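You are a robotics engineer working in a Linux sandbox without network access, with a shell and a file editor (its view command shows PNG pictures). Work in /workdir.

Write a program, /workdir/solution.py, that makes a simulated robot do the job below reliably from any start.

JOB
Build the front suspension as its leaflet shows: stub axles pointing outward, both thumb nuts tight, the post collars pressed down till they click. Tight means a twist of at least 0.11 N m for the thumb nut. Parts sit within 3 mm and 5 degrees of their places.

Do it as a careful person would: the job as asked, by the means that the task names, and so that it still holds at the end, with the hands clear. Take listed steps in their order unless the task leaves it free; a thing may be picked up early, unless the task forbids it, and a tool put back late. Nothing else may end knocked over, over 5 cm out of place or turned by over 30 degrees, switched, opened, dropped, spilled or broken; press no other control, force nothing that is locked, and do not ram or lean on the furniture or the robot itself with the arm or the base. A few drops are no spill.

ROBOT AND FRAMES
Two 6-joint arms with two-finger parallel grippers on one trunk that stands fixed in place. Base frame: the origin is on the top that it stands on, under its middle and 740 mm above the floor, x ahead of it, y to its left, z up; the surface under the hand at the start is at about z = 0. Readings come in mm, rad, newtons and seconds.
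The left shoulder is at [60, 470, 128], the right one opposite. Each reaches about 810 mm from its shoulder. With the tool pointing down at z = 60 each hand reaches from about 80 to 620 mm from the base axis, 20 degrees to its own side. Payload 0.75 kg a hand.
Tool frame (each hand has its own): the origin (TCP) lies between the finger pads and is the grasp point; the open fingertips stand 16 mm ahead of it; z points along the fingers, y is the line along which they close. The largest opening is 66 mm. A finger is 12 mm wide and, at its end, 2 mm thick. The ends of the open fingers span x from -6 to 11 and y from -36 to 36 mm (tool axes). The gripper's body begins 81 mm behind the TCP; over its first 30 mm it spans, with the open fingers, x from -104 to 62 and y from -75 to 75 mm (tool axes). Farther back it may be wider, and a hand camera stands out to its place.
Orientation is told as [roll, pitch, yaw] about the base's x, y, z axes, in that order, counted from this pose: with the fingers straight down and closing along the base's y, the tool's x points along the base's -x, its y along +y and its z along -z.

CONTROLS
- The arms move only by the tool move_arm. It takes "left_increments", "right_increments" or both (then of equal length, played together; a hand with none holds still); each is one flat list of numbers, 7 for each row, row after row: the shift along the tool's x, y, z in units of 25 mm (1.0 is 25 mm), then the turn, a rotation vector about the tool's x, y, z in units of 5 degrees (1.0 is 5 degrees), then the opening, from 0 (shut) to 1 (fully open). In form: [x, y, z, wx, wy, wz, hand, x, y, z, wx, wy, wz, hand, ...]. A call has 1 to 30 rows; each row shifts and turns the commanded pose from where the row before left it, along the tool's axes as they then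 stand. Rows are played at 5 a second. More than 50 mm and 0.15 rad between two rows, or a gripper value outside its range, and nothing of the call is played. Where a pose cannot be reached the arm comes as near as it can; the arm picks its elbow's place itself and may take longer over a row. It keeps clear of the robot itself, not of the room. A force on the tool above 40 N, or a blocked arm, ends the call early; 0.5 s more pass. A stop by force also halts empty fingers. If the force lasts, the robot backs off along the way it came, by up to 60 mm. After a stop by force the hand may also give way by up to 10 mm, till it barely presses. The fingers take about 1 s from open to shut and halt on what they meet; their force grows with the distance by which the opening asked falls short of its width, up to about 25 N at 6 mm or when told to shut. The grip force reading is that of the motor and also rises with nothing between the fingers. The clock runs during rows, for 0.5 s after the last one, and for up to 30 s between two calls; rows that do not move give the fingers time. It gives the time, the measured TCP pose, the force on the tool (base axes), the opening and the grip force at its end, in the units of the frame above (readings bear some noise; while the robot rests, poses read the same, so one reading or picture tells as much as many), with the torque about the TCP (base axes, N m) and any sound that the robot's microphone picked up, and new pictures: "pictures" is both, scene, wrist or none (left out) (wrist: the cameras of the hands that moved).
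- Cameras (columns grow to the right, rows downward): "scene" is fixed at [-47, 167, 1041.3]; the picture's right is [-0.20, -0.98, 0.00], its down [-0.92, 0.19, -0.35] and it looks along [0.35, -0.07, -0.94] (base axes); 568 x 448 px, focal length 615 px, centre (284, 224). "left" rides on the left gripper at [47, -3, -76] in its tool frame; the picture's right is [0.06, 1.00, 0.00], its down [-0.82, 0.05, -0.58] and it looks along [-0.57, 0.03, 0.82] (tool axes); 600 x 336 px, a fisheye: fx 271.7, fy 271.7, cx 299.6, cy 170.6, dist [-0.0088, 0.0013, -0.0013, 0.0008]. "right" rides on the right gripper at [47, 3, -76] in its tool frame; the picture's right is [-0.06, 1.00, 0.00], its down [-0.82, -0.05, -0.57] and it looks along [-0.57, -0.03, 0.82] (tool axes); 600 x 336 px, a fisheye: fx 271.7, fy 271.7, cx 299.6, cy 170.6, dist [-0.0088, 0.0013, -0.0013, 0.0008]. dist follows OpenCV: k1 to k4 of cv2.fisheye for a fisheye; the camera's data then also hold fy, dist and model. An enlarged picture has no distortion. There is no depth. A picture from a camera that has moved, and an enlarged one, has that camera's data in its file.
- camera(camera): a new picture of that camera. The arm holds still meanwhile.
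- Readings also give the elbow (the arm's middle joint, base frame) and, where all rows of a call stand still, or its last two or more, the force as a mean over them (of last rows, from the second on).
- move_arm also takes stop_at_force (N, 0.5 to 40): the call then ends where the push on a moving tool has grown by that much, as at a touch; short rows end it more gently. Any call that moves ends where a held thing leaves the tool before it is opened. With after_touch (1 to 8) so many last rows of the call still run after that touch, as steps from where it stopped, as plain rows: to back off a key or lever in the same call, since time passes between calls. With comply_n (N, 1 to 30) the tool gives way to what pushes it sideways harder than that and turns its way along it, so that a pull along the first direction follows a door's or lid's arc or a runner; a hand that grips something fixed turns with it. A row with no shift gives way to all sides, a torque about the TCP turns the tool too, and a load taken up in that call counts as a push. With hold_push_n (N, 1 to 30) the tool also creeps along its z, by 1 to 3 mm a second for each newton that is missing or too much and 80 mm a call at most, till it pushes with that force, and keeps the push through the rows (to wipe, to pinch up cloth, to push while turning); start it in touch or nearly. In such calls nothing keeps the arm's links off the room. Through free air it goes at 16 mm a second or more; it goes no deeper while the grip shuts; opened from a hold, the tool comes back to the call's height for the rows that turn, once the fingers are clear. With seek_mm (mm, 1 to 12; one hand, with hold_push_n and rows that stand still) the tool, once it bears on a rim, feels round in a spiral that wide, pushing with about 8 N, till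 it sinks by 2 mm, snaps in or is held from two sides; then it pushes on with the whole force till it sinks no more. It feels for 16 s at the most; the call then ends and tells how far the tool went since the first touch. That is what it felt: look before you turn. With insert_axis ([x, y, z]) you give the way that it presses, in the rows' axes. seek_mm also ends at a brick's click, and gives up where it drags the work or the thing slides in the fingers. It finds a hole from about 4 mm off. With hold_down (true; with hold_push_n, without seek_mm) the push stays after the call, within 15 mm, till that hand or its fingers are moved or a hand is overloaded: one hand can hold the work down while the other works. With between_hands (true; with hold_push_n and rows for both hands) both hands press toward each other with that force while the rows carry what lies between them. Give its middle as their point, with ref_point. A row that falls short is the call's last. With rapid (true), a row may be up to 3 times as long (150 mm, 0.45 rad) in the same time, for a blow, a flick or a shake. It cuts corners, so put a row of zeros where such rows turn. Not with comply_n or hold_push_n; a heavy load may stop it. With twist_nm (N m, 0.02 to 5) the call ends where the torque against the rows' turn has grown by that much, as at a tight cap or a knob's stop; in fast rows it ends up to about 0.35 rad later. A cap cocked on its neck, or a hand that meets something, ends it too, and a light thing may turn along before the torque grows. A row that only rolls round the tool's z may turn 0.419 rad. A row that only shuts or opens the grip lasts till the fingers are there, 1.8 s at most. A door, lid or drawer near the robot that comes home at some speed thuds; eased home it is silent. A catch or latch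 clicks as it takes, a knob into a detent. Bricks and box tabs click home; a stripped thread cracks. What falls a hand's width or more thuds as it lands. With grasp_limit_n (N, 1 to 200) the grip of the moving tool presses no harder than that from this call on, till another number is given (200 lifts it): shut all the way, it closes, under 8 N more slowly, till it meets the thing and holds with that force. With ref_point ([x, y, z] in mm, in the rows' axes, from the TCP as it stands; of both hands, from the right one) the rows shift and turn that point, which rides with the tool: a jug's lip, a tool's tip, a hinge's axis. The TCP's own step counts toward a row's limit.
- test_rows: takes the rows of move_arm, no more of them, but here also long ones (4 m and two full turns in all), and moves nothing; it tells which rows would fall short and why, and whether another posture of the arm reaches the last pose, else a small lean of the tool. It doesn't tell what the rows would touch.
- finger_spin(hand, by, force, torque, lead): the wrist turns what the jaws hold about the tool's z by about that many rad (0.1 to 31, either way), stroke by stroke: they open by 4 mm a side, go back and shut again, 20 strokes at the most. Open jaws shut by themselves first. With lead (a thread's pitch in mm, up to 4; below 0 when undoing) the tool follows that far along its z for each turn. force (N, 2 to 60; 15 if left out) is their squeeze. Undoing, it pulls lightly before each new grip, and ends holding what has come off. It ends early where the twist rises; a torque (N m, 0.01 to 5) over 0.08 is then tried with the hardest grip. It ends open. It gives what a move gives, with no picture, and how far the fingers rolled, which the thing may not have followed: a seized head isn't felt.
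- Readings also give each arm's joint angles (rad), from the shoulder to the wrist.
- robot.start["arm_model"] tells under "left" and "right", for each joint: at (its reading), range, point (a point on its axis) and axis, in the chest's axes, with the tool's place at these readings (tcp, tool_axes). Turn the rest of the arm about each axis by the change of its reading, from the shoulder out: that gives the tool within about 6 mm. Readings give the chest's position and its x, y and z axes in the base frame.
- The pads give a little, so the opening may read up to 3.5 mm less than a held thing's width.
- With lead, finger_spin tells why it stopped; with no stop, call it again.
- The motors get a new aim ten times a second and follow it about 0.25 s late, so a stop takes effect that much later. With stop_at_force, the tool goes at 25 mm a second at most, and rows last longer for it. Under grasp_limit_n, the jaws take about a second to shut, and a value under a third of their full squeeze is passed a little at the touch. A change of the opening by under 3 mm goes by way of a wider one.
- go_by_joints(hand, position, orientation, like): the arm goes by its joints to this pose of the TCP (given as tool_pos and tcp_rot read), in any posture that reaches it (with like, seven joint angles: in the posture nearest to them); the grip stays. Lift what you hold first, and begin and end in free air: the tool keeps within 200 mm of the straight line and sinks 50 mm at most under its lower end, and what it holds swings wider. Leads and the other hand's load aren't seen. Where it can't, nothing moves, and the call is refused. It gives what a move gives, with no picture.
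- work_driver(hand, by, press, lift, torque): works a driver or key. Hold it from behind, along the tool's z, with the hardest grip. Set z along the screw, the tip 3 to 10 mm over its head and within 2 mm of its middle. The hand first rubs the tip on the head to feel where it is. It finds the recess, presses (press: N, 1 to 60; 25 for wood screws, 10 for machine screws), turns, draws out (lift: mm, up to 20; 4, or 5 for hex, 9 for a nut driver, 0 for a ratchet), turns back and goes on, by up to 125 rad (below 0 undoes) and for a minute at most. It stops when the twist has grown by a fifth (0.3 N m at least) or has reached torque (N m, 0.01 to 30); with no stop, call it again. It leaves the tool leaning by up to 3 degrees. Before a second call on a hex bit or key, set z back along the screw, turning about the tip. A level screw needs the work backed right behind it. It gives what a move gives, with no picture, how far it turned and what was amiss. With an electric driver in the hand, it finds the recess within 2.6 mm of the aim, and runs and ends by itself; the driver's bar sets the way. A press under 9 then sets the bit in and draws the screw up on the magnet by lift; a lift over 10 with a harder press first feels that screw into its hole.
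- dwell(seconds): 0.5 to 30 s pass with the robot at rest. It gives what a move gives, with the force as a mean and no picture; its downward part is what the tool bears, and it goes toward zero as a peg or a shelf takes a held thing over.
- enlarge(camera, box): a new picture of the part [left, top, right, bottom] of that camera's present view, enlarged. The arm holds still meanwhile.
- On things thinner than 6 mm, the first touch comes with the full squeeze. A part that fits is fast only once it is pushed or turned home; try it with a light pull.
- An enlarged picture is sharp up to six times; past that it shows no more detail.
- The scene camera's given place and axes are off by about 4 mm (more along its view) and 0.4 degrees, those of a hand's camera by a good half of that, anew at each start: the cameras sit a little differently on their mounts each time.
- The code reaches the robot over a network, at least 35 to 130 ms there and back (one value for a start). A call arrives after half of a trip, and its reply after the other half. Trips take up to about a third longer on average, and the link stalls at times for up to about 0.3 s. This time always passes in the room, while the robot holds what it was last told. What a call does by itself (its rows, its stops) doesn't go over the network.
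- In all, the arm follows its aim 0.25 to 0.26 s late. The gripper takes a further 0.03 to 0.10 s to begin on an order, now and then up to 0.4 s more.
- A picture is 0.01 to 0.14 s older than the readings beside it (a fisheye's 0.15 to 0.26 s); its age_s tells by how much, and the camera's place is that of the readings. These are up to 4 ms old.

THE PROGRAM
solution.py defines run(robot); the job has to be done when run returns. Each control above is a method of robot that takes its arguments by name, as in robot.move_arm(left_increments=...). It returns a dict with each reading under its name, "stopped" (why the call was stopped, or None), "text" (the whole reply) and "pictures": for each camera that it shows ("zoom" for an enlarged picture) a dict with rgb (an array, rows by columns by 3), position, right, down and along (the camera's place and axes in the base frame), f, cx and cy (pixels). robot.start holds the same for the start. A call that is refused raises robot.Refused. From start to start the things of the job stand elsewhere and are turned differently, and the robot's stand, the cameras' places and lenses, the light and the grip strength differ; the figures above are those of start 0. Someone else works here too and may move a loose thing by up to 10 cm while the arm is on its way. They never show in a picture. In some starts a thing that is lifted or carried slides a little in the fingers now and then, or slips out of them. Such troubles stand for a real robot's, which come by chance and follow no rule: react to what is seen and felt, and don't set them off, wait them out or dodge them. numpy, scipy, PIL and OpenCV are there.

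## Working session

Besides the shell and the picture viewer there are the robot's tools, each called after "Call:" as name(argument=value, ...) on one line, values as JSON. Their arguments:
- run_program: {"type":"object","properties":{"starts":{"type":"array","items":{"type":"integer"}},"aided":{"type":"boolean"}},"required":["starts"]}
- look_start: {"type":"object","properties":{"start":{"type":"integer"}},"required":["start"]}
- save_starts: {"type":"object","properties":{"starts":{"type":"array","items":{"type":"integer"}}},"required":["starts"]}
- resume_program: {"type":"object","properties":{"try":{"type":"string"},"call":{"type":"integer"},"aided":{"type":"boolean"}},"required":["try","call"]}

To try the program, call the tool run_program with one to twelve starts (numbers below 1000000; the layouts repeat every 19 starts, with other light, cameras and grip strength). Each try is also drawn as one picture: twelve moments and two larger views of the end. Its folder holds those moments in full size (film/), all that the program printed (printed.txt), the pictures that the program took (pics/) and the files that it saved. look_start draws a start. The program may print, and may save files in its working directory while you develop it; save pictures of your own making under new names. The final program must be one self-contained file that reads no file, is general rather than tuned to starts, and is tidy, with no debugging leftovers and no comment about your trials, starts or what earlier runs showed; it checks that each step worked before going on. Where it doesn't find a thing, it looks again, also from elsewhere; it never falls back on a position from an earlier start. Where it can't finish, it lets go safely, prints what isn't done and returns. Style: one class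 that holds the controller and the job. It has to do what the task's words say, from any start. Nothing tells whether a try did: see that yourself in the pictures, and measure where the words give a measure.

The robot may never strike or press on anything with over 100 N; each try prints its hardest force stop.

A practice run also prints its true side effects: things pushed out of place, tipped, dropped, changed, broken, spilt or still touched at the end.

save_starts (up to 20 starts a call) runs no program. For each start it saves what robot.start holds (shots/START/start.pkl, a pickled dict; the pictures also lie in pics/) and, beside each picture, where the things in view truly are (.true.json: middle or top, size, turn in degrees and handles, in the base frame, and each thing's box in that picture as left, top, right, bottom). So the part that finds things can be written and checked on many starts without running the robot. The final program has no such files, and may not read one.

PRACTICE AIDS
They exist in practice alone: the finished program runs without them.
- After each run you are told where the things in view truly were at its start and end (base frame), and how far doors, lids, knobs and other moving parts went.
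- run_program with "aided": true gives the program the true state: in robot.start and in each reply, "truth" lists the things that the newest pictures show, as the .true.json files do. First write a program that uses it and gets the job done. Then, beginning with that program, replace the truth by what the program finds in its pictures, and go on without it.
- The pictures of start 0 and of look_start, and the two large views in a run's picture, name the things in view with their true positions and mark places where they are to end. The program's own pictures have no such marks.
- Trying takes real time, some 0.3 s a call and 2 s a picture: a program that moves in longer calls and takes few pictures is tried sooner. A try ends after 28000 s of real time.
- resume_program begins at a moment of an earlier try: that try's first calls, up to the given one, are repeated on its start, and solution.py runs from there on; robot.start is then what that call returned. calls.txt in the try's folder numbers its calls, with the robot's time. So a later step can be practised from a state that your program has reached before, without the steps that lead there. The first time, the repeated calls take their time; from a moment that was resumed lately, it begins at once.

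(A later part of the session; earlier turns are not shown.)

```bash
cd /workdir; ls; wc -l src/*.py dev/*.py; cat mk.sh; cat src/a_geom.py
```

```text
an7.py
an7b.py
an7c.py
an9.py
dev
findch.py
fit_c7.py
grid.py
mk.sh
models.py
old
pics
rect.py
runs
shots
solution.py
src
start0
tmp
  238 src/a_geom.py
   43 src/b_shapes.py
  140 src/c_view.py
  112 src/d_arm.py
  273 src/e_ctl.py
   34 dev/base.py
   37 dev/hooks.py
   38 dev/kin.py
   15 dev/x_survey.py
  930 total
#!/bin/bash
cd /workdir; cat src/*.py dev/hooks.py dev/$1.py > solution.py; python -m py_compile solution.py && rm -rf __pycache__
"""Builds the front suspension of the leaflet with two soft arms, guided by the hand cameras."""
from itertools import product
from types import SimpleNamespace as Record

import cv2
import numpy as np
from scipy.spatial.transform import Rotation

X, Y, Z = np.eye(3)
DOWN = np.diag([-1.0, 1.0, -1.0])
norm = np.linalg.norm
rad = np.radians


# ---------------------------------------------------------------- poses (mm and rad, 4 x 4 matrices)

def turn(vector):
    return cv2.Rodrigues(np.asarray(vector, float))[0]


def turn_of(matrix):
    axis = np.array([matrix[2, 1] - matrix[1, 2], matrix[0, 2] - matrix[2, 0], matrix[1, 0] - matrix[0, 1]]) / 2
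    sine, cosine = np.sqrt(axis @ axis), (matrix[0, 0] + matrix[1, 1] + matrix[2, 2] - 1) / 2
    if cosine < -0.9:
        return Rotation.from_matrix(matrix[:3, :3]).as_rotvec()
    return axis * np.arctan2(sine, cosine) / sine if sine > 1e-9 else axis


def pose(position=(0, 0, 0), rotation=None, yaw=0.0):
    out = np.eye(4)
    out[:3, :3] = turn(Z * yaw) if rotation is None else rotation
    out[:3, 3] = position
    return out


def inv(a):
    return pose(-a[:3, :3].T @ a[:3, 3], a[:3, :3].T)


def apply(a, points):
    return np.asarray(points, float) @ a[:3, :3].T + a[:3, 3]


def twist(six):
    return pose(six[:3], turn(six[3:]))


def twist_of(a):
    return np.concatenate([a[:3, 3], turn_of(a)])


def shifted(a, by):
    return pose(a[:3, 3] + by, a[:3, :3])


def turned(a, by, about):
    """The pose turned by a rotation vector about a point, both in the outer frame."""
    rotation = turn(by)
    return pose(about - rotation @ about, rotation) @ a


def adjoint(a):
    """Carries a twist from the frame of the pose into the outer frame."""
    x, y, z = a[:3, 3]
    out = np.zeros((6, 6))
    out[:3, :3] = out[3:, 3:] = a[:3, :3]
    out[:3, 3:] = np.array([[0, -z, y], [z, 0, -x], [-y, x, 0]]) @ a[:3, :3]
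    return out


def yaw_of(a):
    return np.arctan2(a[1, 0], a[0, 0])


def tilt_of(a):
    return np.arccos(np.clip(a[2, 2], -1, 1))


def wrap(angle):
    return (angle + np.pi) % (2 * np.pi) - np.pi


def unit(v):
    return v / np.maximum(norm(v, axis=-1, keepdims=True), 1e-12)


def spread(*sigmas):
    """Information matrix of a pose from its six standard deviations (mm, then degrees)."""
    return np.diag(1 / np.r_[sigmas[:3], rad(sigmas[3:])] ** 2)


# ---------------------------------------------------------------- outlines, solids and shapes

def circle(radius, x=0.0, y=0.0, count=24):
    a = np.arange(count) * 2 * np.pi / count
    return np.c_[x + radius * np.cos(a), y + radius * np.sin(a)]


def rounded(corners, radii, steps=4):
    """The counter-clockwise polygon with its corners rounded."""
    corners = np.asarray(corners, float)
    out = []
    for k, radius in enumerate(np.broadcast_to(radii, len(corners))):
        a, b = unit(corners[k] - corners[k - 1]), unit(corners[(k + 1) % len(corners)] - corners[k])
        if radius == 0:
            out.append(corners[k])
            continue
        bend = np.arccos(a @ b)
        middle = corners[k] + unit(b - a) * radius / np.cos(bend / 2)
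        angles = np.arctan2(-a[0], a[1]) + np.linspace(0, bend, steps + 1)
        out += list(middle + radius * np.c_[np.cos(angles), np.sin(angles)])
    return np.array(out)


def box(x0, x1, y0, y1, radius=0.0):
    return rounded([(x0, y0), (x1, y0), (x1, y1), (x0, y1)], radius)


def strip(a, b, width):
    a, b = np.array(a, float), np.array(b, float)
    side = unit(b - a)[::-1] * [1, -1] * width / 2
    return np.array([a + side, b + side, b - side, a - side])


def inset(outline, by):
    after = unit(np.roll(outline, -1, 0) - outline)[:, ::-1] * [-1, 1]
    before = np.roll(after, 1, 0)
    return outline + by * (after + before) / (1 + (after * before).sum(1))[:, None]


def loft(levels, holes=(), frame=None, gap=1.5, weight=1.0, blocks=True):
    """A convex solid through outlines at rising heights, with sample points on its edges."""
    rings = np.array([np.c_[outline, np.full(len(outline), z)] for outline, z in levels])
    along = np.roll(rings, -1, 1) - rings
    faces = unit(np.cross(along[:-1] + along[1:], rings[1:] - rings[:-1]))
    count = rings.shape[1]
    bands = np.concatenate([np.tile(-Z, (1, count, 1)), faces, np.tile(Z, (1, count, 1))])
    lines = [(rings, along, bands[:-1], bands[1:], gap * 0.6),
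             (rings[:-1], rings[1:] - rings[:-1], np.roll(faces, 1, 1), faces, gap)]
    for x, y, radius, z in holes:
        ring = np.c_[circle(radius * 1.006, x, y), np.full(24, z)]
        run = np.roll(ring, -1, 0) - ring
        lines.append((ring, run, np.tile(Z, (24, 1)), unit(np.cross(Z, run)), 0.0))
    samples = []
    for *parts, step in lines:
        start, run, first, second = (p.reshape(-1, 3) for p in parts)
        length = norm(run, axis=1)
        pieces = np.maximum(1, np.round(length / (step or 9))).astype(int)
        k = np.repeat(np.arange(len(start)), pieces)
        part = (np.concatenate([np.arange(n) for n in pieces]) + 0.5) / pieces[k]
        share = np.minimum(1, length[k] / pieces[k] / (step or 0.4))
        samples.append((start[k] + run[k] * part[:, None], unit(run[k]), first[k], second[k], share * weight))
    point, tangent, first, second, share = (np.concatenate(a) for a in zip(*samples))
    frame = np.eye(4) if frame is None else frame
    rotation = frame[:3, :3].T
    normals = np.r_[faces.reshape(-1, 3), [-Z, Z]] @ rotation
    anchors = apply(frame, np.r_[rings[:-1].reshape(-1, 3), rings[0, :1], rings[-1, :1]])
    corners = apply(frame, rings.reshape(-1, 3))
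    return Record(point=apply(frame, point), tangent=tangent @ rotation, first=first @ rotation,
                  second=second @ rotation, weight=share, normals=normals, offsets=(normals * anchors).sum(1),
                  corners=corners, low=corners.min(0), high=corners.max(0), blocks=blocks)


def prism(outline, z0, z1, bevel=0.0, holes=(), **more):
    """An upright prism with bevelled rims; holes are (x, y, radius) in its top."""
    inner = inset(outline, bevel)
    levels = [(inner, z0), (outline, z0 + bevel), (outline, z1 - bevel), (inner, z1)] if bevel \
        else [(outline, z0), (outline, z1)]
    return loft(levels, [(*hole, z1) for hole in holes], **more)


def pin(x, y, radius, z0, z1, taper, rise, **more):
    return loft([(circle(radius, x, y), z0), (circle(radius, x, y), z1 - rise), (circle(radius - taper, x, y), z1)],
                **more)


def depth(solid, points):
    """Signed distance from the solid's nearest face plane: below zero inside."""
    return (points @ solid.normals.T - solid.offsets).max(1)


def shadowed(solid, points, eye, margin):
    """Which of the points the eye cannot see for this solid."""
    ray = eye - points
    ray[np.abs(ray) < 1e-9] = 1e-9
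    a, b = (solid.low - margin - points) / ray, (solid.high + margin - points) / ray
    near = np.flatnonzero(np.maximum(np.minimum(a, b).max(1), 0) < np.maximum(a, b).min(1))
    out = np.zeros(len(points), bool)
    if len(near):
        rate = ray[near] @ solid.normals.T
        rate[np.abs(rate) < 1e-9] = 1e-9
        reach = (solid.offsets + margin - points[near] @ solid.normals.T) / rate
        out[near] = np.where(rate < 0, reach, 0).max(1).clip(0) < np.where(rate > 0, reach, 1).min(1)
    return out


def union(solids, margin=0.25):
    """A rigid shape of solids, with those edge samples that lie on its surface."""
    owner = np.concatenate([np.full(len(s.point), k) for k, s in enumerate(solids)])
    points = np.concatenate([s.point for s in solids])
    keep = np.concatenate([s.weight for s in solids]) > 0
    blocking = [(k, s) for k, s in enumerate(solids) if s.blocks]
    for k, solid in blocking:
        keep &= (owner == k) | (depth(solid, points) > 0.08)
    shape = Record(blocking=blocking, owner=owner[keep], margin=margin,
                   corners=np.concatenate([s.corners for s in solids]))
    for name in ("point", "tangent", "first", "second", "weight"):
        setattr(shape, name, np.concatenate([getattr(s, name) for s in solids])[keep])
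    shape.crease = (shape.first * shape.second).sum(1) < np.cos(rad(28))
    shape.middle = (shape.corners.min(0) + shape.corners.max(0)) / 2
    shape.radius = norm(shape.corners - shape.middle, axis=1).max()
    shape.cloud = points[np.unique(np.round(points / 3), axis=0, return_index=True)[1]]
    return shape


def hidden_by(shape, place, points):
    """Which of the points a shape at this place hides from an eye at the origin."""
    back = inv(place)
    local = apply(back, points)
    return np.any([shadowed(solid, local, back[:3, 3], shape.margin) for _, solid in shape.blocking], axis=0)


def distance(shape, place, points):
    local = apply(inv(place), points)
    return np.min([depth(solid, local) for _, solid in shape.blocking], axis=0)


def edges_of(shape, eye):
    """The indices of the edge samples that an eye sees, and which of them lie on a contour."""
    ray = eye - shape.point
    first, second = (ray * shape.first).sum(1) > 0, (ray * shape.second).sum(1) > 0
    seen = np.flatnonzero((first ^ second) | (first & shape.crease))
    if len(shape.blocking) > 1:
        points, owner = shape.point[seen], shape.owner[seen]
        seen = seen[~np.any([shadowed(s, points, eye, 0.02) & (owner != k) for k, s in shape.blocking], axis=0)]
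    return seen, (first ^ second)[seen]
```

```bash
cd /workdir; cat src/b_shapes.py src/c_view.py
```

```text
# ---------------------------------------------------------------- the hand, the chassis and the parts

OPEN = 66.0
TIP = 16.0


def finger_shape(side):
    def level(z, x0, x1, y0, y1):
        return box(x0, x1, *sorted((side * y0, side * y1))), z
    return union([loft([level(-44, -22, 26, 5, 25), level(TIP, -3.5, 8.5, 0, 1.5)], gap=3),
                  loft([level(-81, -22, 26, 5, 25), level(-44, -22, 36, 5, 25)], gap=6)], margin=0.7)


FINGERS = {side: finger_shape(side) for side in (1, -1)}
PALM = union([prism(box(-32, 34, -77, 77), -115, -79, gap=25), prism(box(30, 64, -14, 14), -100, -62, gap=25),
              prism(box(-155, 40, -48, 48), -215, -103, gap=25)])


def fingers_at(tool, width):
    return [(shape, tool @ pose(Y * side * width / 2)) for side, shape in FINGERS.items()]


def chassis_shape():
    solids = [prism(box(-69.6, 50, -61.7, 61.7, 3.6), 0, 4.9),
              prism(box(-66, 36, -32, 32), 4.9, 20.5, weight=0),
              prism(rounded([(-38, -39.8), (40, -39.8), (40, 39.8), (-38, 39.8)], [0, 3.7, 3.7, 0]), 20.5, 23),
              prism(rounded([(-79.4, -44.2), (-55.9, -55.7), (-35.7, -39.8), (-35.7, 39.8), (-55.9, 55.7),
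                             (-79.4, 44.2)], [4.6, 4.6, 0, 0, 4.6, 4.6]), 20.5, 23)]
    for side in (1, -1):
        solids += [pin(-16, 24 * side, 2.47, 22, 79.2, 0.7, 1.0), pin(16, 24 * side, 2.45, 22, 93.1, 0.7, 1.0),
                   pin(-62, 30 * side, 3.29, 22, 77.9, 0.55, 0.8)]
        for x in (-62.5, 43.6):
            solids += [prism(circle(3.0, x, 55.1 * side), 5.0, 5.1, blocks=False, weight=0.4),
                       prism(circle(1.1, x, 55.1 * side, 12), 6.2, 6.3, blocks=False, weight=0.6)]
    return union(solids)


CHASSIS = chassis_shape()
TRUNK = union([prism(circle(52, count=12), -10, 25), prism(circle(42, count=12), 0, 140),
               prism(circle(22, count=12), 0, 900)])
LEAFLET = union([loft([(box(125, 340, -220, 245), 0), (box(320, 340, -220, 245), 215)], gap=50)])


# ---------------------------------------------------------------- finding shapes in pictures

def view_of(picture):
    """An enlarged picture with its colour gradients."""
    smooth = cv2.GaussianBlur(picture["rgb"].astype(np.float32), (0, 0), 0.8)
    level = np.sqrt((cv2.blur(smooth.mean(2), (5, 5)) + 25) / 125)[..., None]
    dx = cv2.Sobel(smooth, cv2.CV_32F, 1, 0, scale=1 / 8) / level
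    dy = cv2.Sobel(smooth, cv2.CV_32F, 0, 1, scale=1 / 8) / level
    return Record(smooth=smooth, dx=dx, dy=dy, grain=max(0.35, float(np.median(np.sqrt((dx ** 2).mean(2))))),
                  f=picture["f"], centre=np.array([picture["cx"], picture["cy"]]) - 0.5,
                  size=np.array(smooth.shape[1::-1]), maps={})


def project(view, points):
    return view.f * points[..., :2] / np.maximum(points[..., 2:], 1e-3) + view.centre


def rays(view, pixels):
    pixels = np.asarray(pixels, float)
    return np.concatenate([(pixels - view.centre) / view.f, np.ones(pixels.shape[:-1] + (1,))], -1)


def visible(view, points, others=(), margin=3):
    """Which of the points (camera frame) lie in the picture with none of the other shapes before them."""
    pixels = project(view, points)
    keep = ((pixels > margin) & (pixels < view.size - 1 - margin)).all(-1) & (points[:, 2] > 10)
    for shape, place in others:
        index = np.flatnonzero(keep)
        keep[index[hidden_by(shape, place, points[index])]] = False
    return keep


def trace(view, shape, place, others=(), margin=3):
    """The visible edge samples: indices, pixels, normals in the picture, weights."""
    seen, contour = edges_of(shape, inv(place)[:3, 3])
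    points = apply(place, shape.point[seen])
    keep = visible(view, points, others, margin)
    seen, contour, points = seen[keep], contour[keep], points[keep]
    pixels = project(view, points)
    step = project(view, points + 0.1 * shape.tangent[seen] @ place[:3, :3].T) - pixels
    length = np.minimum(1, norm(step, axis=1) * points[:, 2] / view.f * 12)
    return seen, pixels, unit(step)[:, ::-1] * [1, -1], shape.weight[seen] * length * np.where(contour, 1, 0.7)


def peaks(view, pixels, normals, reach):
    """Offsets and strengths of the clearest edges that cross each normal."""
    steps = np.arange(-reach - 1, reach + 2)
    along = normals[:, ::-1] * [1, -1]
    gx = gy = 0
    for side in (-1.5, 0, 1.5):
        grid = ((pixels + side * along)[:, None] + steps[:, None] * normals[:, None]).astype(np.float32)
        gx = gx + cv2.remap(view.dx, grid, None, cv2.INTER_LINEAR) / 3
        gy = gy + cv2.remap(view.dy, grid, None, cv2.INTER_LINEAR) / 3
    nx, ny = normals.astype(np.float32).T[..., None, None]
    across, askew = (np.sqrt(np.einsum("ijk,ijk->ij", g, g) / 3) for g in (gx * nx + gy * ny, gx * ny - gy * nx))
    before, here, after = across[:, :-2], across[:, 1:-1], across[:, 2:]
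    floor = cv2.morphologyEx(across, cv2.MORPH_OPEN, np.ones((1, 11)))
    strength = np.where((here >= before) & (here > after), here - (1.2 * askew + floor)[:, 1:-1], 0).clip(0)
    offset = steps[1:-1] + 0.5 * (before - after) / np.minimum(before - 2 * here + after, -1e-6)
    best = np.argsort(-strength, 1)[:, :5]
    strength = np.take_along_axis(strength, best, 1) ** 2
    return np.take_along_axis(offset, best, 1), strength / (strength + (2.5 * view.grain) ** 2)


def slopes(view, shape, place, seen, normals):
    """How far each sample moves along its normal for a twist of the shape in its own frame."""
    points = apply(place, shape.point[seen])
    rate = np.c_[normals, -(normals * points[:, :2]).sum(1) / points[:, 2]] * view.f / points[:, 2:]
    rate = rate @ place[:3, :3]
    return np.c_[rate, np.cross(shape.point[seen], rate)]


def refine(view, shape, place, prior, others=(), reaches=(10, 5, 4), anchor=None):
    """Draws the shape on to the picture's edges while the prior holds it near the anchor.

    Gives its place in the camera's frame, the information on it, the share of its edges found and their amount.
    """
    anchor = place if anchor is None else anchor
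    for reach in reaches:
        seen, pixels, normals, weight = trace(view, shape, place, others)
        if len(seen) < 12:
            return Record(place=anchor, information=prior, quality=0.0, count=0.0)
        offset, strength = peaks(view, pixels, normals, reach)
        slope = slopes(view, shape, place, seen, normals)
        away, step = twist_of(inv(anchor) @ place), np.zeros(6)
        for sigma in np.geomspace(reach / 2.2, max(0.8, reach / 5), 6):
            miss = offset - (slope @ step)[:, None]
            belief = strength * np.exp(-0.5 * (miss / sigma) ** 2)
            total = belief.sum(1)
            trust = weight * total / (total + 0.25) / (2.5 * sigma) ** 2
            information = prior + slope.T @ (slope * trust[:, None])
            pull = slope.T @ (trust * (belief * miss).sum(1) / (total + 1e-9))
            step += np.linalg.solve(information, pull - prior @ (away + step))
        place = place @ twist(step)
    return Record(place=place, information=information, quality=float(weight @ belief.max(1) / weight.sum()),
                  count=weight.sum())


def sharp_edges(view):
    """How clearly each pixel lies on a sharp edge (0 to 1), and twice the direction of that edge's normal."""
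    if "sharp" not in view.maps:
        xx, yy, xy = (cv2.GaussianBlur((a * b).mean(2), (0, 0), 1.0)
                      for a, b in ((view.dx, view.dx), (view.dy, view.dy), (view.dx, view.dy)))
        strength = np.sqrt(np.sqrt((xx - yy) ** 2 + 4 * xy ** 2))
        strength = cv2.morphologyEx(strength, cv2.MORPH_TOPHAT, np.ones((9, 9))) ** 2
        view.maps["sharp"] = strength / (strength + (2.5 * view.grain) ** 2), np.arctan2(2 * xy, xx - yy)
    return view.maps["sharp"]


def edge_maps(view, shrink, pad):
    """Coarse maps of how near a sharp edge of each of twelve directions is."""
    if (shrink, pad) not in view.maps:
        strength, direction = sharp_edges(view)
        maps = []
        for k in range(12):
            layer = strength * np.exp(6 * (np.cos(direction - k * np.pi / 6) - 1)).astype(np.float32)
            layer = cv2.dilate(layer, np.ones((shrink, shrink)), anchor=(0, 0))[::shrink, ::shrink]
            maps.append(np.pad(cv2.GaussianBlur(layer, (0, 0), 0.7), pad, constant_values=0.15))
        view.maps[shrink, pad] = np.array(maps)
    return view.maps[shrink, pad]


def slide(view, shape, place, others=(), reach=40, shrink=3):
    """Shifts the shape across the line of sight to where its edges match best; gives the score and the place."""
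    _, pixels, normals, weight = trace(view, shape, place, others, margin=-reach // 2)
    if len(pixels) < 12:
        return 0.0, place
    total = np.cumsum(weight)
    pick = np.searchsorted(total, (np.arange(160) + 0.5) / 160 * total[-1])
    span = int(np.ceil(reach / shrink))
    pad = 32 * (span // 16 + 1) + 2
    layer = np.round(np.arctan2(normals[pick, 1], normals[pick, 0]) * 12 / np.pi).astype(int) % 12
    column, row = (np.floor((pixels[pick] + 0.5) / shrink).astype(int) + pad - span).T
    windows = np.lib.stride_tricks.sliding_window_view(edge_maps(view, shrink, pad), (2 * span + 1,) * 2, (1, 2))
    score = windows[layer, row, column].mean(0)
    down, right = np.unravel_index(score.argmax(), score.shape)
    shift = np.array([right - span, down - span, 0]) * shrink / view.f * apply(place, shape.middle)[2]
    return float(score.max()), shifted(place, shift)
```

```bash
cd /workdir; cat src/d_arm.py
```

```text
# ---------------------------------------------------------------- an arm's geometry

JOINTS = [0, 1, 3, 4, 5, 6]
STRETCHED = rad(26)
ERROR_SIGMA = np.r_[rad([2.5] * 6), [0.002, 0.004, 0.01, 0.01], [3.0] * 3, rad([0.25] * 3)]


def tool_pose(reply, side):
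    return pose(reply[side + "_tool_pos"], Rotation.from_euler("xyz", reply[side + "_tcp_rot"]).as_matrix() @ DOWN)


def arm_of(start, side):
    """An arm as its model tells it. Its error holds joint offsets, joint sags and the camera's shift on its mount."""
    model, picture = start["arm_model"][side], start["pictures"][side]
    chest = np.array(start["chest position"])
    home = pose(chest + model["tcp"], Rotation.from_matrix(np.array(model["tool_axes"]).T).as_matrix())
    axes = Rotation.from_matrix(np.array([picture[name] for name in ("right", "down", "along")]).T).as_matrix()
    zero = np.array(model["at"])[JOINTS]
    limits = np.array(model["range"])[JOINTS] + [0.04, -0.04]
    limits[2, 0] = STRETCHED
    return Record(side=side, zero=zero, home=home, limits=limits, axes=unit(np.array(model["axis"])[JOINTS]),
                  points=np.array(model["point"])[JOINTS] + chest, error=np.zeros(16),
                  mount=inv(tool_pose(start, side)) @ pose(picture["position"], axes),
                  lens=(picture["f"], np.array([picture["cx"], picture["cy"]]), picture["rgb"].shape[1::-1]),
                  q=zero.copy(), command=zero.copy(), aim=home, opening=1.0, width=OPEN, held=None, grip=None,
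                  band=np.array([[-3, -8, -16, -5, -2, -4], [3, 28, 0, 2, 9, 4]]) / 1000)


def chain(arm, q):
    """The tool's pose, and each joint's axis and a point on it."""
    rotation, shift = np.eye(3), np.zeros(3)
    axes, points = np.empty((6, 3)), np.empty((6, 3))
    for k in range(6):
        axes[k], points[k] = rotation @ arm.axes[k], rotation @ arm.points[k] + shift
        rotation = rotation @ turn(arm.axes[k] * (q[k] - arm.zero[k]))
        shift = points[k] - rotation @ arm.points[k]
    return pose(shift, rotation) @ arm.home, axes, points


def rates(axes, points, at):
    """The shift of a point and the turn for a unit step of each joint."""
    lever = at - points
    return np.vstack([(axes[:, [1, 2, 0]] * lever[:, [2, 0, 1]] - axes[:, [2, 0, 1]] * lever[:, [1, 2, 0]]).T, axes.T])


def miss_of(goal, now):
    return np.concatenate([goal[:3, 3] - now[:3, 3], turn_of(goal[:3, :3] @ now[:3, :3].T)])


def solve(arm, goal, q):
    """The joint angles near q at which the model gives this pose; None if there are none."""
    for _ in range(25):
        tool, axes, points = chain(arm, q)
        step = np.linalg.solve(rates(axes, points, tool[:3, 3]), miss_of(goal, tool))
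        q = q + step * min(1.0, 0.5 / (np.abs(step).max() + 1e-12))
        if np.abs(step).max() < 1e-4:
            return q
    return None


def sag_loads(arm, q):
    """Roughly the weight's torque (N m) on the shoulder, elbow and two wrist joints."""
    tool, axes, points = chain(arm, q)
    middles = (points[1] + points[2]) / 2, (points[2] + points[4]) / 2, (points[4] + tool[:3, 3]) / 2
    torques = np.array([-0.008 * rates(axes, points, middle)[2, 1:5] for middle in middles])
    return (torques * [[1, 0, 0, 0], [1, 1, 0, 0], [1, 1, 1, 1]]).sum(0)


def joint_error(arm, q):
    error = arm.error[:6].copy()
    error[1:5] += arm.error[6:10] * sag_loads(arm, q)
    return error


def true_tool(arm, q):
    return chain(arm, q + joint_error(arm, q))[0]


def true_mount(arm):
    return arm.mount @ twist(arm.error[10:])


def reach(arm, goal, near=None):
    """The joint readings at which the tool truly has this pose; None where it is out of reach."""
    wrist = goal[:3, 3] - 200 * goal[:3, 2] - arm.points[1]
    if norm(wrist) > 604 or norm(wrist[:2]) < 130:
        return None
    if near is None:
        sense = np.sign(arm.axes[0, 2])
        waist, elbow = sense * np.arctan2(wrist[1], wrist[0]), 2 * np.arccos(norm(wrist) / 606) + 0.2
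        shoulder = np.arctan2(norm(wrist[:2]), wrist[2]) - elbow / 2 - 0.1
        roll = wrap(waist - sense * (yaw_of(goal) + np.pi))
        near = np.array([waist, shoulder, elbow, 0, np.pi - shoulder - elbow, roll])
    q = solve(arm, goal, near)
    if q is None:
        return None
    q = wrap(q - joint_error(arm, q - arm.error[:6]))
    return q if ((q > arm.limits[:, 0]) & (q < arm.limits[:, 1])).all() and q[4] > 0.25 else None


def camera_rates(arm, q):
    """The camera's true pose, and its twist in the base frame for a unit of each of the arm's errors."""
    tool, axes, points = chain(arm, q + joint_error(arm, q))
    camera, joints = tool @ true_mount(arm), rates(axes, points, np.zeros(3))
    return camera, np.hstack([joints, joints[:, 1:5] * sag_loads(arm, q), adjoint(camera)])


def hand_pose(position, yaw, pitch=0.0, roll=0.0):
    """A tool pointing down, turned about the vertical, then about its own y and x."""
    return pose(position, turn(Z * yaw) @ DOWN @ turn(Y * pitch) @ turn(X * roll))
```

```bash
cd /workdir; cat src/e_ctl.py dev/hooks.py dev/x_survey.py
```

```text
# ---------------------------------------------------------------- the controller and the job

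class SuspensionBuilder:
    """Calibrates both arms on the chassis, finds the parts and fits them in the leaflet's order."""

    def __init__(self, robot):
        self.robot = robot
        self.arms = [arm_of(robot.start, side) for side in ("left", "right")]
        self.reply = robot.start
        self.chassis = None
        self.sightings = []
        self.covariance = np.diag(np.r_[ERROR_SIGMA, ERROR_SIGMA, 100, 100, 1] ** 2)
        self.parts = []

    # ------------------------------------------------------------ moving

    def call(self, control, **arguments):
        self.reply = getattr(self.robot, control)(**arguments)
        for arm in self.arms:
            angles = np.array(self.reply[arm.side + "_joint angles"])[JOINTS]
            q = solve(arm, tool_pose(self.reply, arm.side), angles)
            arm.q = q if q is not None and np.abs(q - angles).max() < 0.05 else angles
            arm.width = self.reply[arm.side + "_grip_width"]
        return self.reply

    def play(self, arm, commands, **options):
        """Plays one row for each set of joint angles; tells whether all of them were played as given."""
        for first in range(0, len(commands), 30):
            rows = []
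            for arm.command in commands[first:first + 30]:
                aim = chain(arm, arm.command)[0]
                step = twist_of(inv(arm.aim) @ aim)
                rows += [*step[:3] / 25, *step[3:] / rad(5), arm.opening]
                arm.aim = aim
            reply = self.call("move_arm", **{arm.side + "_increments": [float(v) for v in rows]}, **options)
            if reply["stopped"] or "out of reach" in reply["text"]:
                self.assume_rest(arm)
                return False
        return True

    def assume_rest(self, arm):
        """After a control has moved the arm by itself, its command is taken to be where the arm rests."""
        arm.command = arm.q - arm.band.mean(0)
        arm.aim = chain(arm, arm.command)[0]

    def glide(self, arm, waypoints, speed=40.0, rest=0, **options):
        """Leads the joints through the waypoints, each command ahead by its joint's friction."""
        way = np.array([arm.q, *waypoints])
        steps = [twist_of(inv(chain(arm, a)[0]) @ chain(arm, b)[0]) for a, b in zip(way, way[1:])]
        lengths = [max(norm(step[:3]) / speed, norm(step[3:]) / 0.125, np.abs(b - a).max() / 0.125, 1e-3)
                   for step, a, b in zip(steps, way, way[1:])]
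        marks = np.r_[0, np.cumsum(lengths)]
        count = int(np.ceil(marks[-1] + 1))
        pace = np.r_[0.5, np.ones(count - 2), 0.5]
        path = np.array([np.interp(np.cumsum(pace) / pace.sum() * marks[-1], marks, column) for column in way.T]).T
        commands, lag, before = [], arm.q - arm.command, arm.q
        for q in path:
            lag = np.clip(lag - 4 * (q - before), *arm.band)
            commands.append(q - lag)
            before = q
        return self.play(arm, self.split(arm, commands) + commands[-1:] * rest, **options)

    def split(self, arm, commands):
        """The commands, with more between those that lie too far apart for one row."""
        out, before = [], arm.command
        for command in commands:
            step = twist_of(inv(chain(arm, before)[0]) @ chain(arm, command)[0])
            count = int(max(norm(step[:3]) / 48, norm(step[3:]) / 0.145)) + 1
            out += list(np.linspace(before, command, count + 1)[1:])
            before = command
        return out

    def set_opening(self, arm, width, **options):
        arm.opening = float(np.clip(width / OPEN, 0, 1))
        self.play(arm, [arm.command], **options)

    # ------------------------------------------------------------ keeping clear

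    def furniture(self):
        things = [(TRUNK, np.eye(4))]
        if self.chassis is not None:
            things += [(LEAFLET, self.chassis), (LEAFLET, pose((self.chassis[0, 3], -645, 0)))]
        return things

    def clutter(self, skip=None):
        """Points on the chassis and on the parts that lie about."""
        clouds = [apply(part.place, part.kind.shape.cloud) for part in self.parts
                  if part is not skip and part.place is not None and all(part is not arm.held for arm in self.arms)]
        if self.chassis is not None:
            clouds.append(apply(self.chassis, CHASSIS.cloud))
        return np.concatenate(clouds + [np.zeros((1, 3))])

    def room(self, tool, width, clutter, load=()):
        """The least distance of the hand and its load from the clutter, the furniture and the walls."""
        shapes = [(PALM, tool), *fingers_at(tool, width), *load]
        least = 50.0
        for shape, place in shapes:
            near = clutter[norm(clutter - apply(place, shape.middle), axis=1) < shape.radius + 20]
            if len(near):
                least = min(least, distance(shape, place, near).min())
        palm = apply(tool, PALM.point)
        least = min(least, 570 - palm[:, 1].max(), palm[:, 2].min() - 5)
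        hand = np.concatenate([palm] + [apply(place, shape.corners) for shape, place in shapes[1:3]])
        for shape, place in self.furniture():
            least = min(least, distance(shape, place, hand if shape is TRUNK else hand[hand[:, 2] > 60]).min())
        return least

    def load_of(self, arm, tool):
        return [(arm.held.kind.shape, tool @ arm.grip)] if arm.held else []

    def raised(self, arm, q, height):
        """Waypoints from q straight up, or up and inward, till hand and load are above this height."""
        tool = true_tool(arm, q)
        lowest = min(apply(place, shape.corners)[:, 2].min()
                     for shape, place in fingers_at(tool, arm.width) + self.load_of(arm, tool))
        inward = unit((arm.points[1] - tool[:3, 3]) * [1, 1, 0])
        way, pull = [], 0
        rise = max(0.0, height - lowest)
        for up in np.linspace(0, rise, int(np.ceil(rise / 25)) + 1)[1:]:
            while (found := reach(arm, shifted(tool, Z * up + inward * pull), q)) is None and pull < 150:
                pull += 4
            if found is not None:
                way.append(q := found)
        return way

    def travel(self, arm, goal, rest=0, width=None):
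        """Goes to the joint angles by the lowest way that is clear."""
        clutter = self.clutter()
        arm.opening = arm.opening if width is None else width / OPEN
        width = max(arm.width, arm.opening * OPEN)

        def room_at(q):
            tool = true_tool(arm, q)
            return min(self.room(tool, width, clutter, self.load_of(arm, tool)), tool[2, 3] - 8)

        best = None
        for height in (-100, 30, 65, 115, 170, 230):
            up, down = self.raised(arm, arm.q, height), self.raised(arm, goal, height)
            a, b = ([arm.q] + up)[-1], ([goal] + down)[-1]
            ends = min(room_at(arm.q) + 3 * len(up), room_at(goal) + 3 * len(down))
            count = int(np.abs(b - a) @ [20, 20, 20, 8, 8, 5]) + 2
            least = min(room_at(q) for q in np.linspace(a, b, count + 1))
            if best is None or least > best[0]:
                best = least, up + down[::-1] + [goal]
            if least >= min(14, ends - 0.5):
                break
        return self.glide(arm, best[1], rest=rest)

    def park(self, arm):
        side = np.sign(arm.points[1, 1])
        self.travel(arm, reach(arm, hand_pose((270, 370 * side, 230), side * 0.9)))

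    # ------------------------------------------------------------ seeing

    def look(self, arm, points=None, frame=None):
        """An enlarged picture of the points, or of a square of the camera's view, with the arm at rest."""
        focal, centre, size = arm.lens
        if frame is None:
            local = apply(inv(true_tool(arm, arm.q) @ true_mount(arm)), points)
            off = np.arctan2(norm(local[:, :2], axis=1), local[:, 2])
            pixels = centre + focal * unit(local[:, :2]) * off[:, None]
            side = np.clip(np.ptp(pixels, axis=0).max() + 12, 70, 300)
            corner = np.clip((pixels.min(0) + pixels.max(0) - side) / 2, 0, np.array(size) - side)
            frame = (*corner, *corner + side)
        picture = self.robot.enlarge(camera=arm.side, box=[int(v) for v in frame])["pictures"]["zoom"]
        view = view_of(picture)
        view.arm, view.q = arm, arm.q.copy()
        view.fingers = fingers_at(inv(true_mount(arm)), arm.width)
        return view

    @staticmethod
    def camera_of(view):
        return true_tool(view.arm, view.q) @ true_mount(view.arm)

    def viewpoint(self, arm, target, span, yaw, pitch=0.0, roll=0.0, above=13.0):
        """Joint angles that show the target from this far, so many degrees above the picture's middle."""
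        tool = hand_pose((0, 0, 0), yaw, pitch, roll)
        sight = apply(true_mount(arm), span * np.array([0, -np.sin(rad(above)), np.cos(rad(above))]))
        return reach(arm, shifted(tool, target - apply(tool, sight)))

    def heading(self, arm, target):
        return np.arctan2(*(target - arm.points[1])[1::-1])

    # ------------------------------------------------------------ calibrating

    def sighting_rates(self, arm, q):
        """Where the camera should see the chassis, and how that changes with the unknowns."""
        camera, slope = camera_rates(arm, q)
        out = np.zeros((6, 35))
        first = 16 * (arm is self.arms[1])
        out[:, first:first + 16] = -adjoint(inv(self.chassis)) @ slope
        out[[0, 1, 5], [32, 33, 34]] = 1
        return inv(camera) @ self.chassis, out

    def add_sighting(self, view, fit):
        """Adjusts the arms' errors and the chassis's place to all the sightings of the chassis so far."""
        tool = adjoint(inv(fit.place) @ inv(true_mount(view.arm)))
        noise = np.linalg.inv(fit.information) + tool @ np.linalg.inv(spread(.2, .2, .2, .07, .07, .07)) @ tool.T
        self.sightings.append((view.arm, view.q, fit.place, np.linalg.inv(noise)))
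        prior = 1 / np.r_[ERROR_SIGMA, ERROR_SIGMA, 100, 100, 1] ** 2
        for attempt in range(4):
            information = np.diag(prior)
            pull = -prior * np.r_[self.arms[0].error, self.arms[1].error, 0, 0, 0]
            for arm, q, place, weight in self.sightings:
                expected, slope = self.sighting_rates(arm, q)
                miss = twist_of(inv(expected) @ place)
                trust = weight / (1 + miss @ weight @ miss / 30) if attempt > 1 else weight
                information += slope.T @ trust @ slope
                pull += slope.T @ trust @ miss
            self.covariance = np.linalg.inv(information)
            step = self.covariance @ pull
            self.arms[0].error += step[:16]
            self.arms[1].error += step[16:32]
            self.chassis = self.chassis @ pose((*step[32:34], 0), yaw=step[34])

    def sight_chassis(self, view):
        """Finds the chassis near where it is expected and learns from it; tells whether it was found."""
        place, slope = self.sighting_rates(view.arm, view.q)
        doubt = slope @ self.covariance @ slope.T + np.linalg.inv(spread(.7, .7, .7, .25, .25, .25))
        blur = np.sqrt(np.trace(doubt[:2, :2])) * view.f / place[2, 3]
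        start = slide(view, CHASSIS, place, view.fingers, int(min(3 * blur, 140)))[1] if blur > 8 else place
        fit = refine(view, CHASSIS, start, np.linalg.inv(doubt), view.fingers,
                     (30, 20, 14, 10, 7, 5, 4) if blur > 8 else (12, 7, 5, 4), anchor=place)
        fit = refine(view, CHASSIS, fit.place, spread(9, 9, 9, 5, 5, 5), view.fingers, (5, 4))
        if fit.quality > 0.55 and fit.count > 150:
            self.add_sighting(view, fit)
        return fit.quality > 0.55 and fit.count > 150

    def find_chassis(self):
        """Searches the table for the chassis at any turn, from one place after another."""
        for arm, spot in ((0, (330, 60)), (1, (330, -60)), (0, (220, 220)), (1, (220, -220)), (0, (450, 220))):
            arm, target = self.arms[arm], np.array([*spot, 0.0])
            self.park(self.arms[arm is self.arms[0]])
            self.travel(arm, self.viewpoint(arm, target, 400, self.heading(arm, target), above=17), rest=3)
            view = self.look(arm, frame=(185, 0, 415, 230))
            back = inv(self.camera_of(view))
            found = sorted((slide(view, CHASSIS, back @ pose(target, yaw=yaw), (), 200, 5)
                            for yaw in rad(np.arange(0, 360, 7.5))), key=lambda item: -item[0])
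            fits = []
            for _, place in found[:4]:
                eye, spot = inv(back)[:3, 3], (inv(back) @ place)[:3, 3]
                place = back @ shifted(inv(back) @ place, (eye - spot) * spot[2] / (spot[2] - eye[2]))
                fits.append(refine(view, CHASSIS, place, spread(20, 20, 10, 3, 3, 6), view.fingers,
                                   (20, 14, 10, 7, 5, 4)))
            fit = max(fits, key=lambda fit: fit.quality)
            if fit.quality > 0.5 and fit.count > 200:
                place = inv(back) @ fit.place
                self.chassis = pose(place[:3, 3] * [1, 1, 0], yaw=yaw_of(place))
                self.add_sighting(view, fit)
                return
        raise RuntimeError("the chassis was not found")

    def calibrate(self, arm):
        """Looks at the chassis from those poses that tell most about the arm's errors."""
        self.park(self.arms[arm is self.arms[0]])
        target, clutter = apply(self.chassis, (-12, 0, 30)), self.clutter()
        choices = []
        for yaw, pitch, roll, span in product(rad([-135, -90, -45, 0, 45, 90, 135]), rad([-22, 0, 22]),
                                              rad([-22, 0, 22]), (210, 300)):
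            q = self.viewpoint(arm, target, span, self.heading(arm, target) + yaw, pitch, roll)
            if q is not None and (tool := true_tool(arm, q))[2, 3] > 135 and self.room(tool, OPEN, clutter) > 25:
                slope = self.sighting_rates(arm, q)[1]
                blur = span / 200
                choices.append((q, slope.T @ spread(.3 * blur, .3 * blur, .4 * blur, .1, .1, .1) @ slope))
        found = 0
        while found < 6:
            if not choices:
                raise RuntimeError(f"the {arm.side} camera does not see the chassis clearly")
            gains = [np.linalg.slogdet(np.eye(35) + self.covariance @ information)[1] - 0.7 * np.abs(q - arm.q).max()
                     for q, information in choices]
            self.travel(arm, choices.pop(int(np.argmax(gains)))[0], rest=3)
            found += self.sight_chassis(self.look(arm, apply(self.chassis, 1.15 * CHASSIS.corners)))


import pickle, time, os, glob
np.set_printoptions(precision=2, suppress=True, linewidth=200)
LOG = open('log.txt', 'w')
T0 = time.time()
def say(*a):
    print('%5.0f %5.0f' % (B.reply['time_s'], time.process_time()), *a, file=LOG, flush=True)
class Dev(SuspensionBuilder):
    views = []
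    def look(self, arm, points=None, frame=None):
        v = super().look(arm, points, frame)
        v.n = len(self.views)
        self.views.append(dict(side=arm.side, q=v.q, f=v.f, centre=v.centre, width=arm.width, tag=self.tag, error=arm.error.copy(),
                               held=arm.held and arm.held.kind.name, grip=arm.grip, chassis=self.chassis,
                               parts=[(p.kind.name, p.place) for p in self.parts]))
        return v
    tag = ''
    def call(self, control, **a):
        r = super().call(control, **a)
        if r['stopped'] or 'out of reach' in r['text']: say('STOP', control, r['stopped'], [l for l in r['text'].split('\n') if 'reach' in l])
        return r
    def dump(self):
        pickle.dump(dict(views=self.views, arms=[{k: v for k, v in a.__dict__.items() if k != 'held'} for a in self.arms], chassis=self.chassis,
                         sight=[(a.side, q, p, w) for a, q, p, w in self.sightings]), open('dump.pkl', 'wb'))
    def report(self):
        for arm in self.arms:
            say(arm.side, 'off', np.degrees(arm.error[:6]), 'sag', arm.error[6:10] * 1e3, 'cam', arm.error[10:13], np.degrees(arm.error[13:]))
        say('chassis', self.chassis[:2, 3], np.degrees(yaw_of(self.chassis)))
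        E = np.array([twist_of(inv(self.sighting_rates(a, q)[0]) @ p) for a, q, p, w in self.sightings])
        say('resid', np.sqrt((E ** 2).mean(0)) * [1, 1, 1, 57, 57, 57], 'max', abs(E[:, :3]).max())
def main(robot, body):
    global B
    B = Dev(robot)
    try:
        body(B)
    finally:
        B.dump(); print('wall %.0f cpu %.0f' % (time.time() - T0, time.process_time()))
def body(b):
    b.find_chassis(); say('found', b.chassis[:2, 3])
    for arm in b.arms[::-1][::-1]:
        b.calibrate(arm); say('cal', arm.side, len(b.views)); b.report()
    for arm in b.arms[::-1]:
        s = np.sign(arm.points[1, 1]); b.park(b.arms[arm is b.arms[0]]); b.tag = 'survey'
        for x, y in ((150, 90), (420, 90), (450, 330), (170, 300)):
            t = np.array([x, y * s, 0.]); q = None
            for pitch in (22, 15, 8, 0, -8):
                q = b.viewpoint(arm, t, 380, b.heading(arm, t), rad(pitch), above=12)
                if q is not None and b.room(true_tool(arm, q), OPEN, b.clutter()) > 25: break
            say(arm.side, x, y, pitch, None if q is None else true_tool(arm, q)[:3, 3])
            if q is not None:
                b.travel(arm, q, rest=3); b.look(arm, frame=(180, 0, 420, 240))
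def run(robot): main(robot, body)
```

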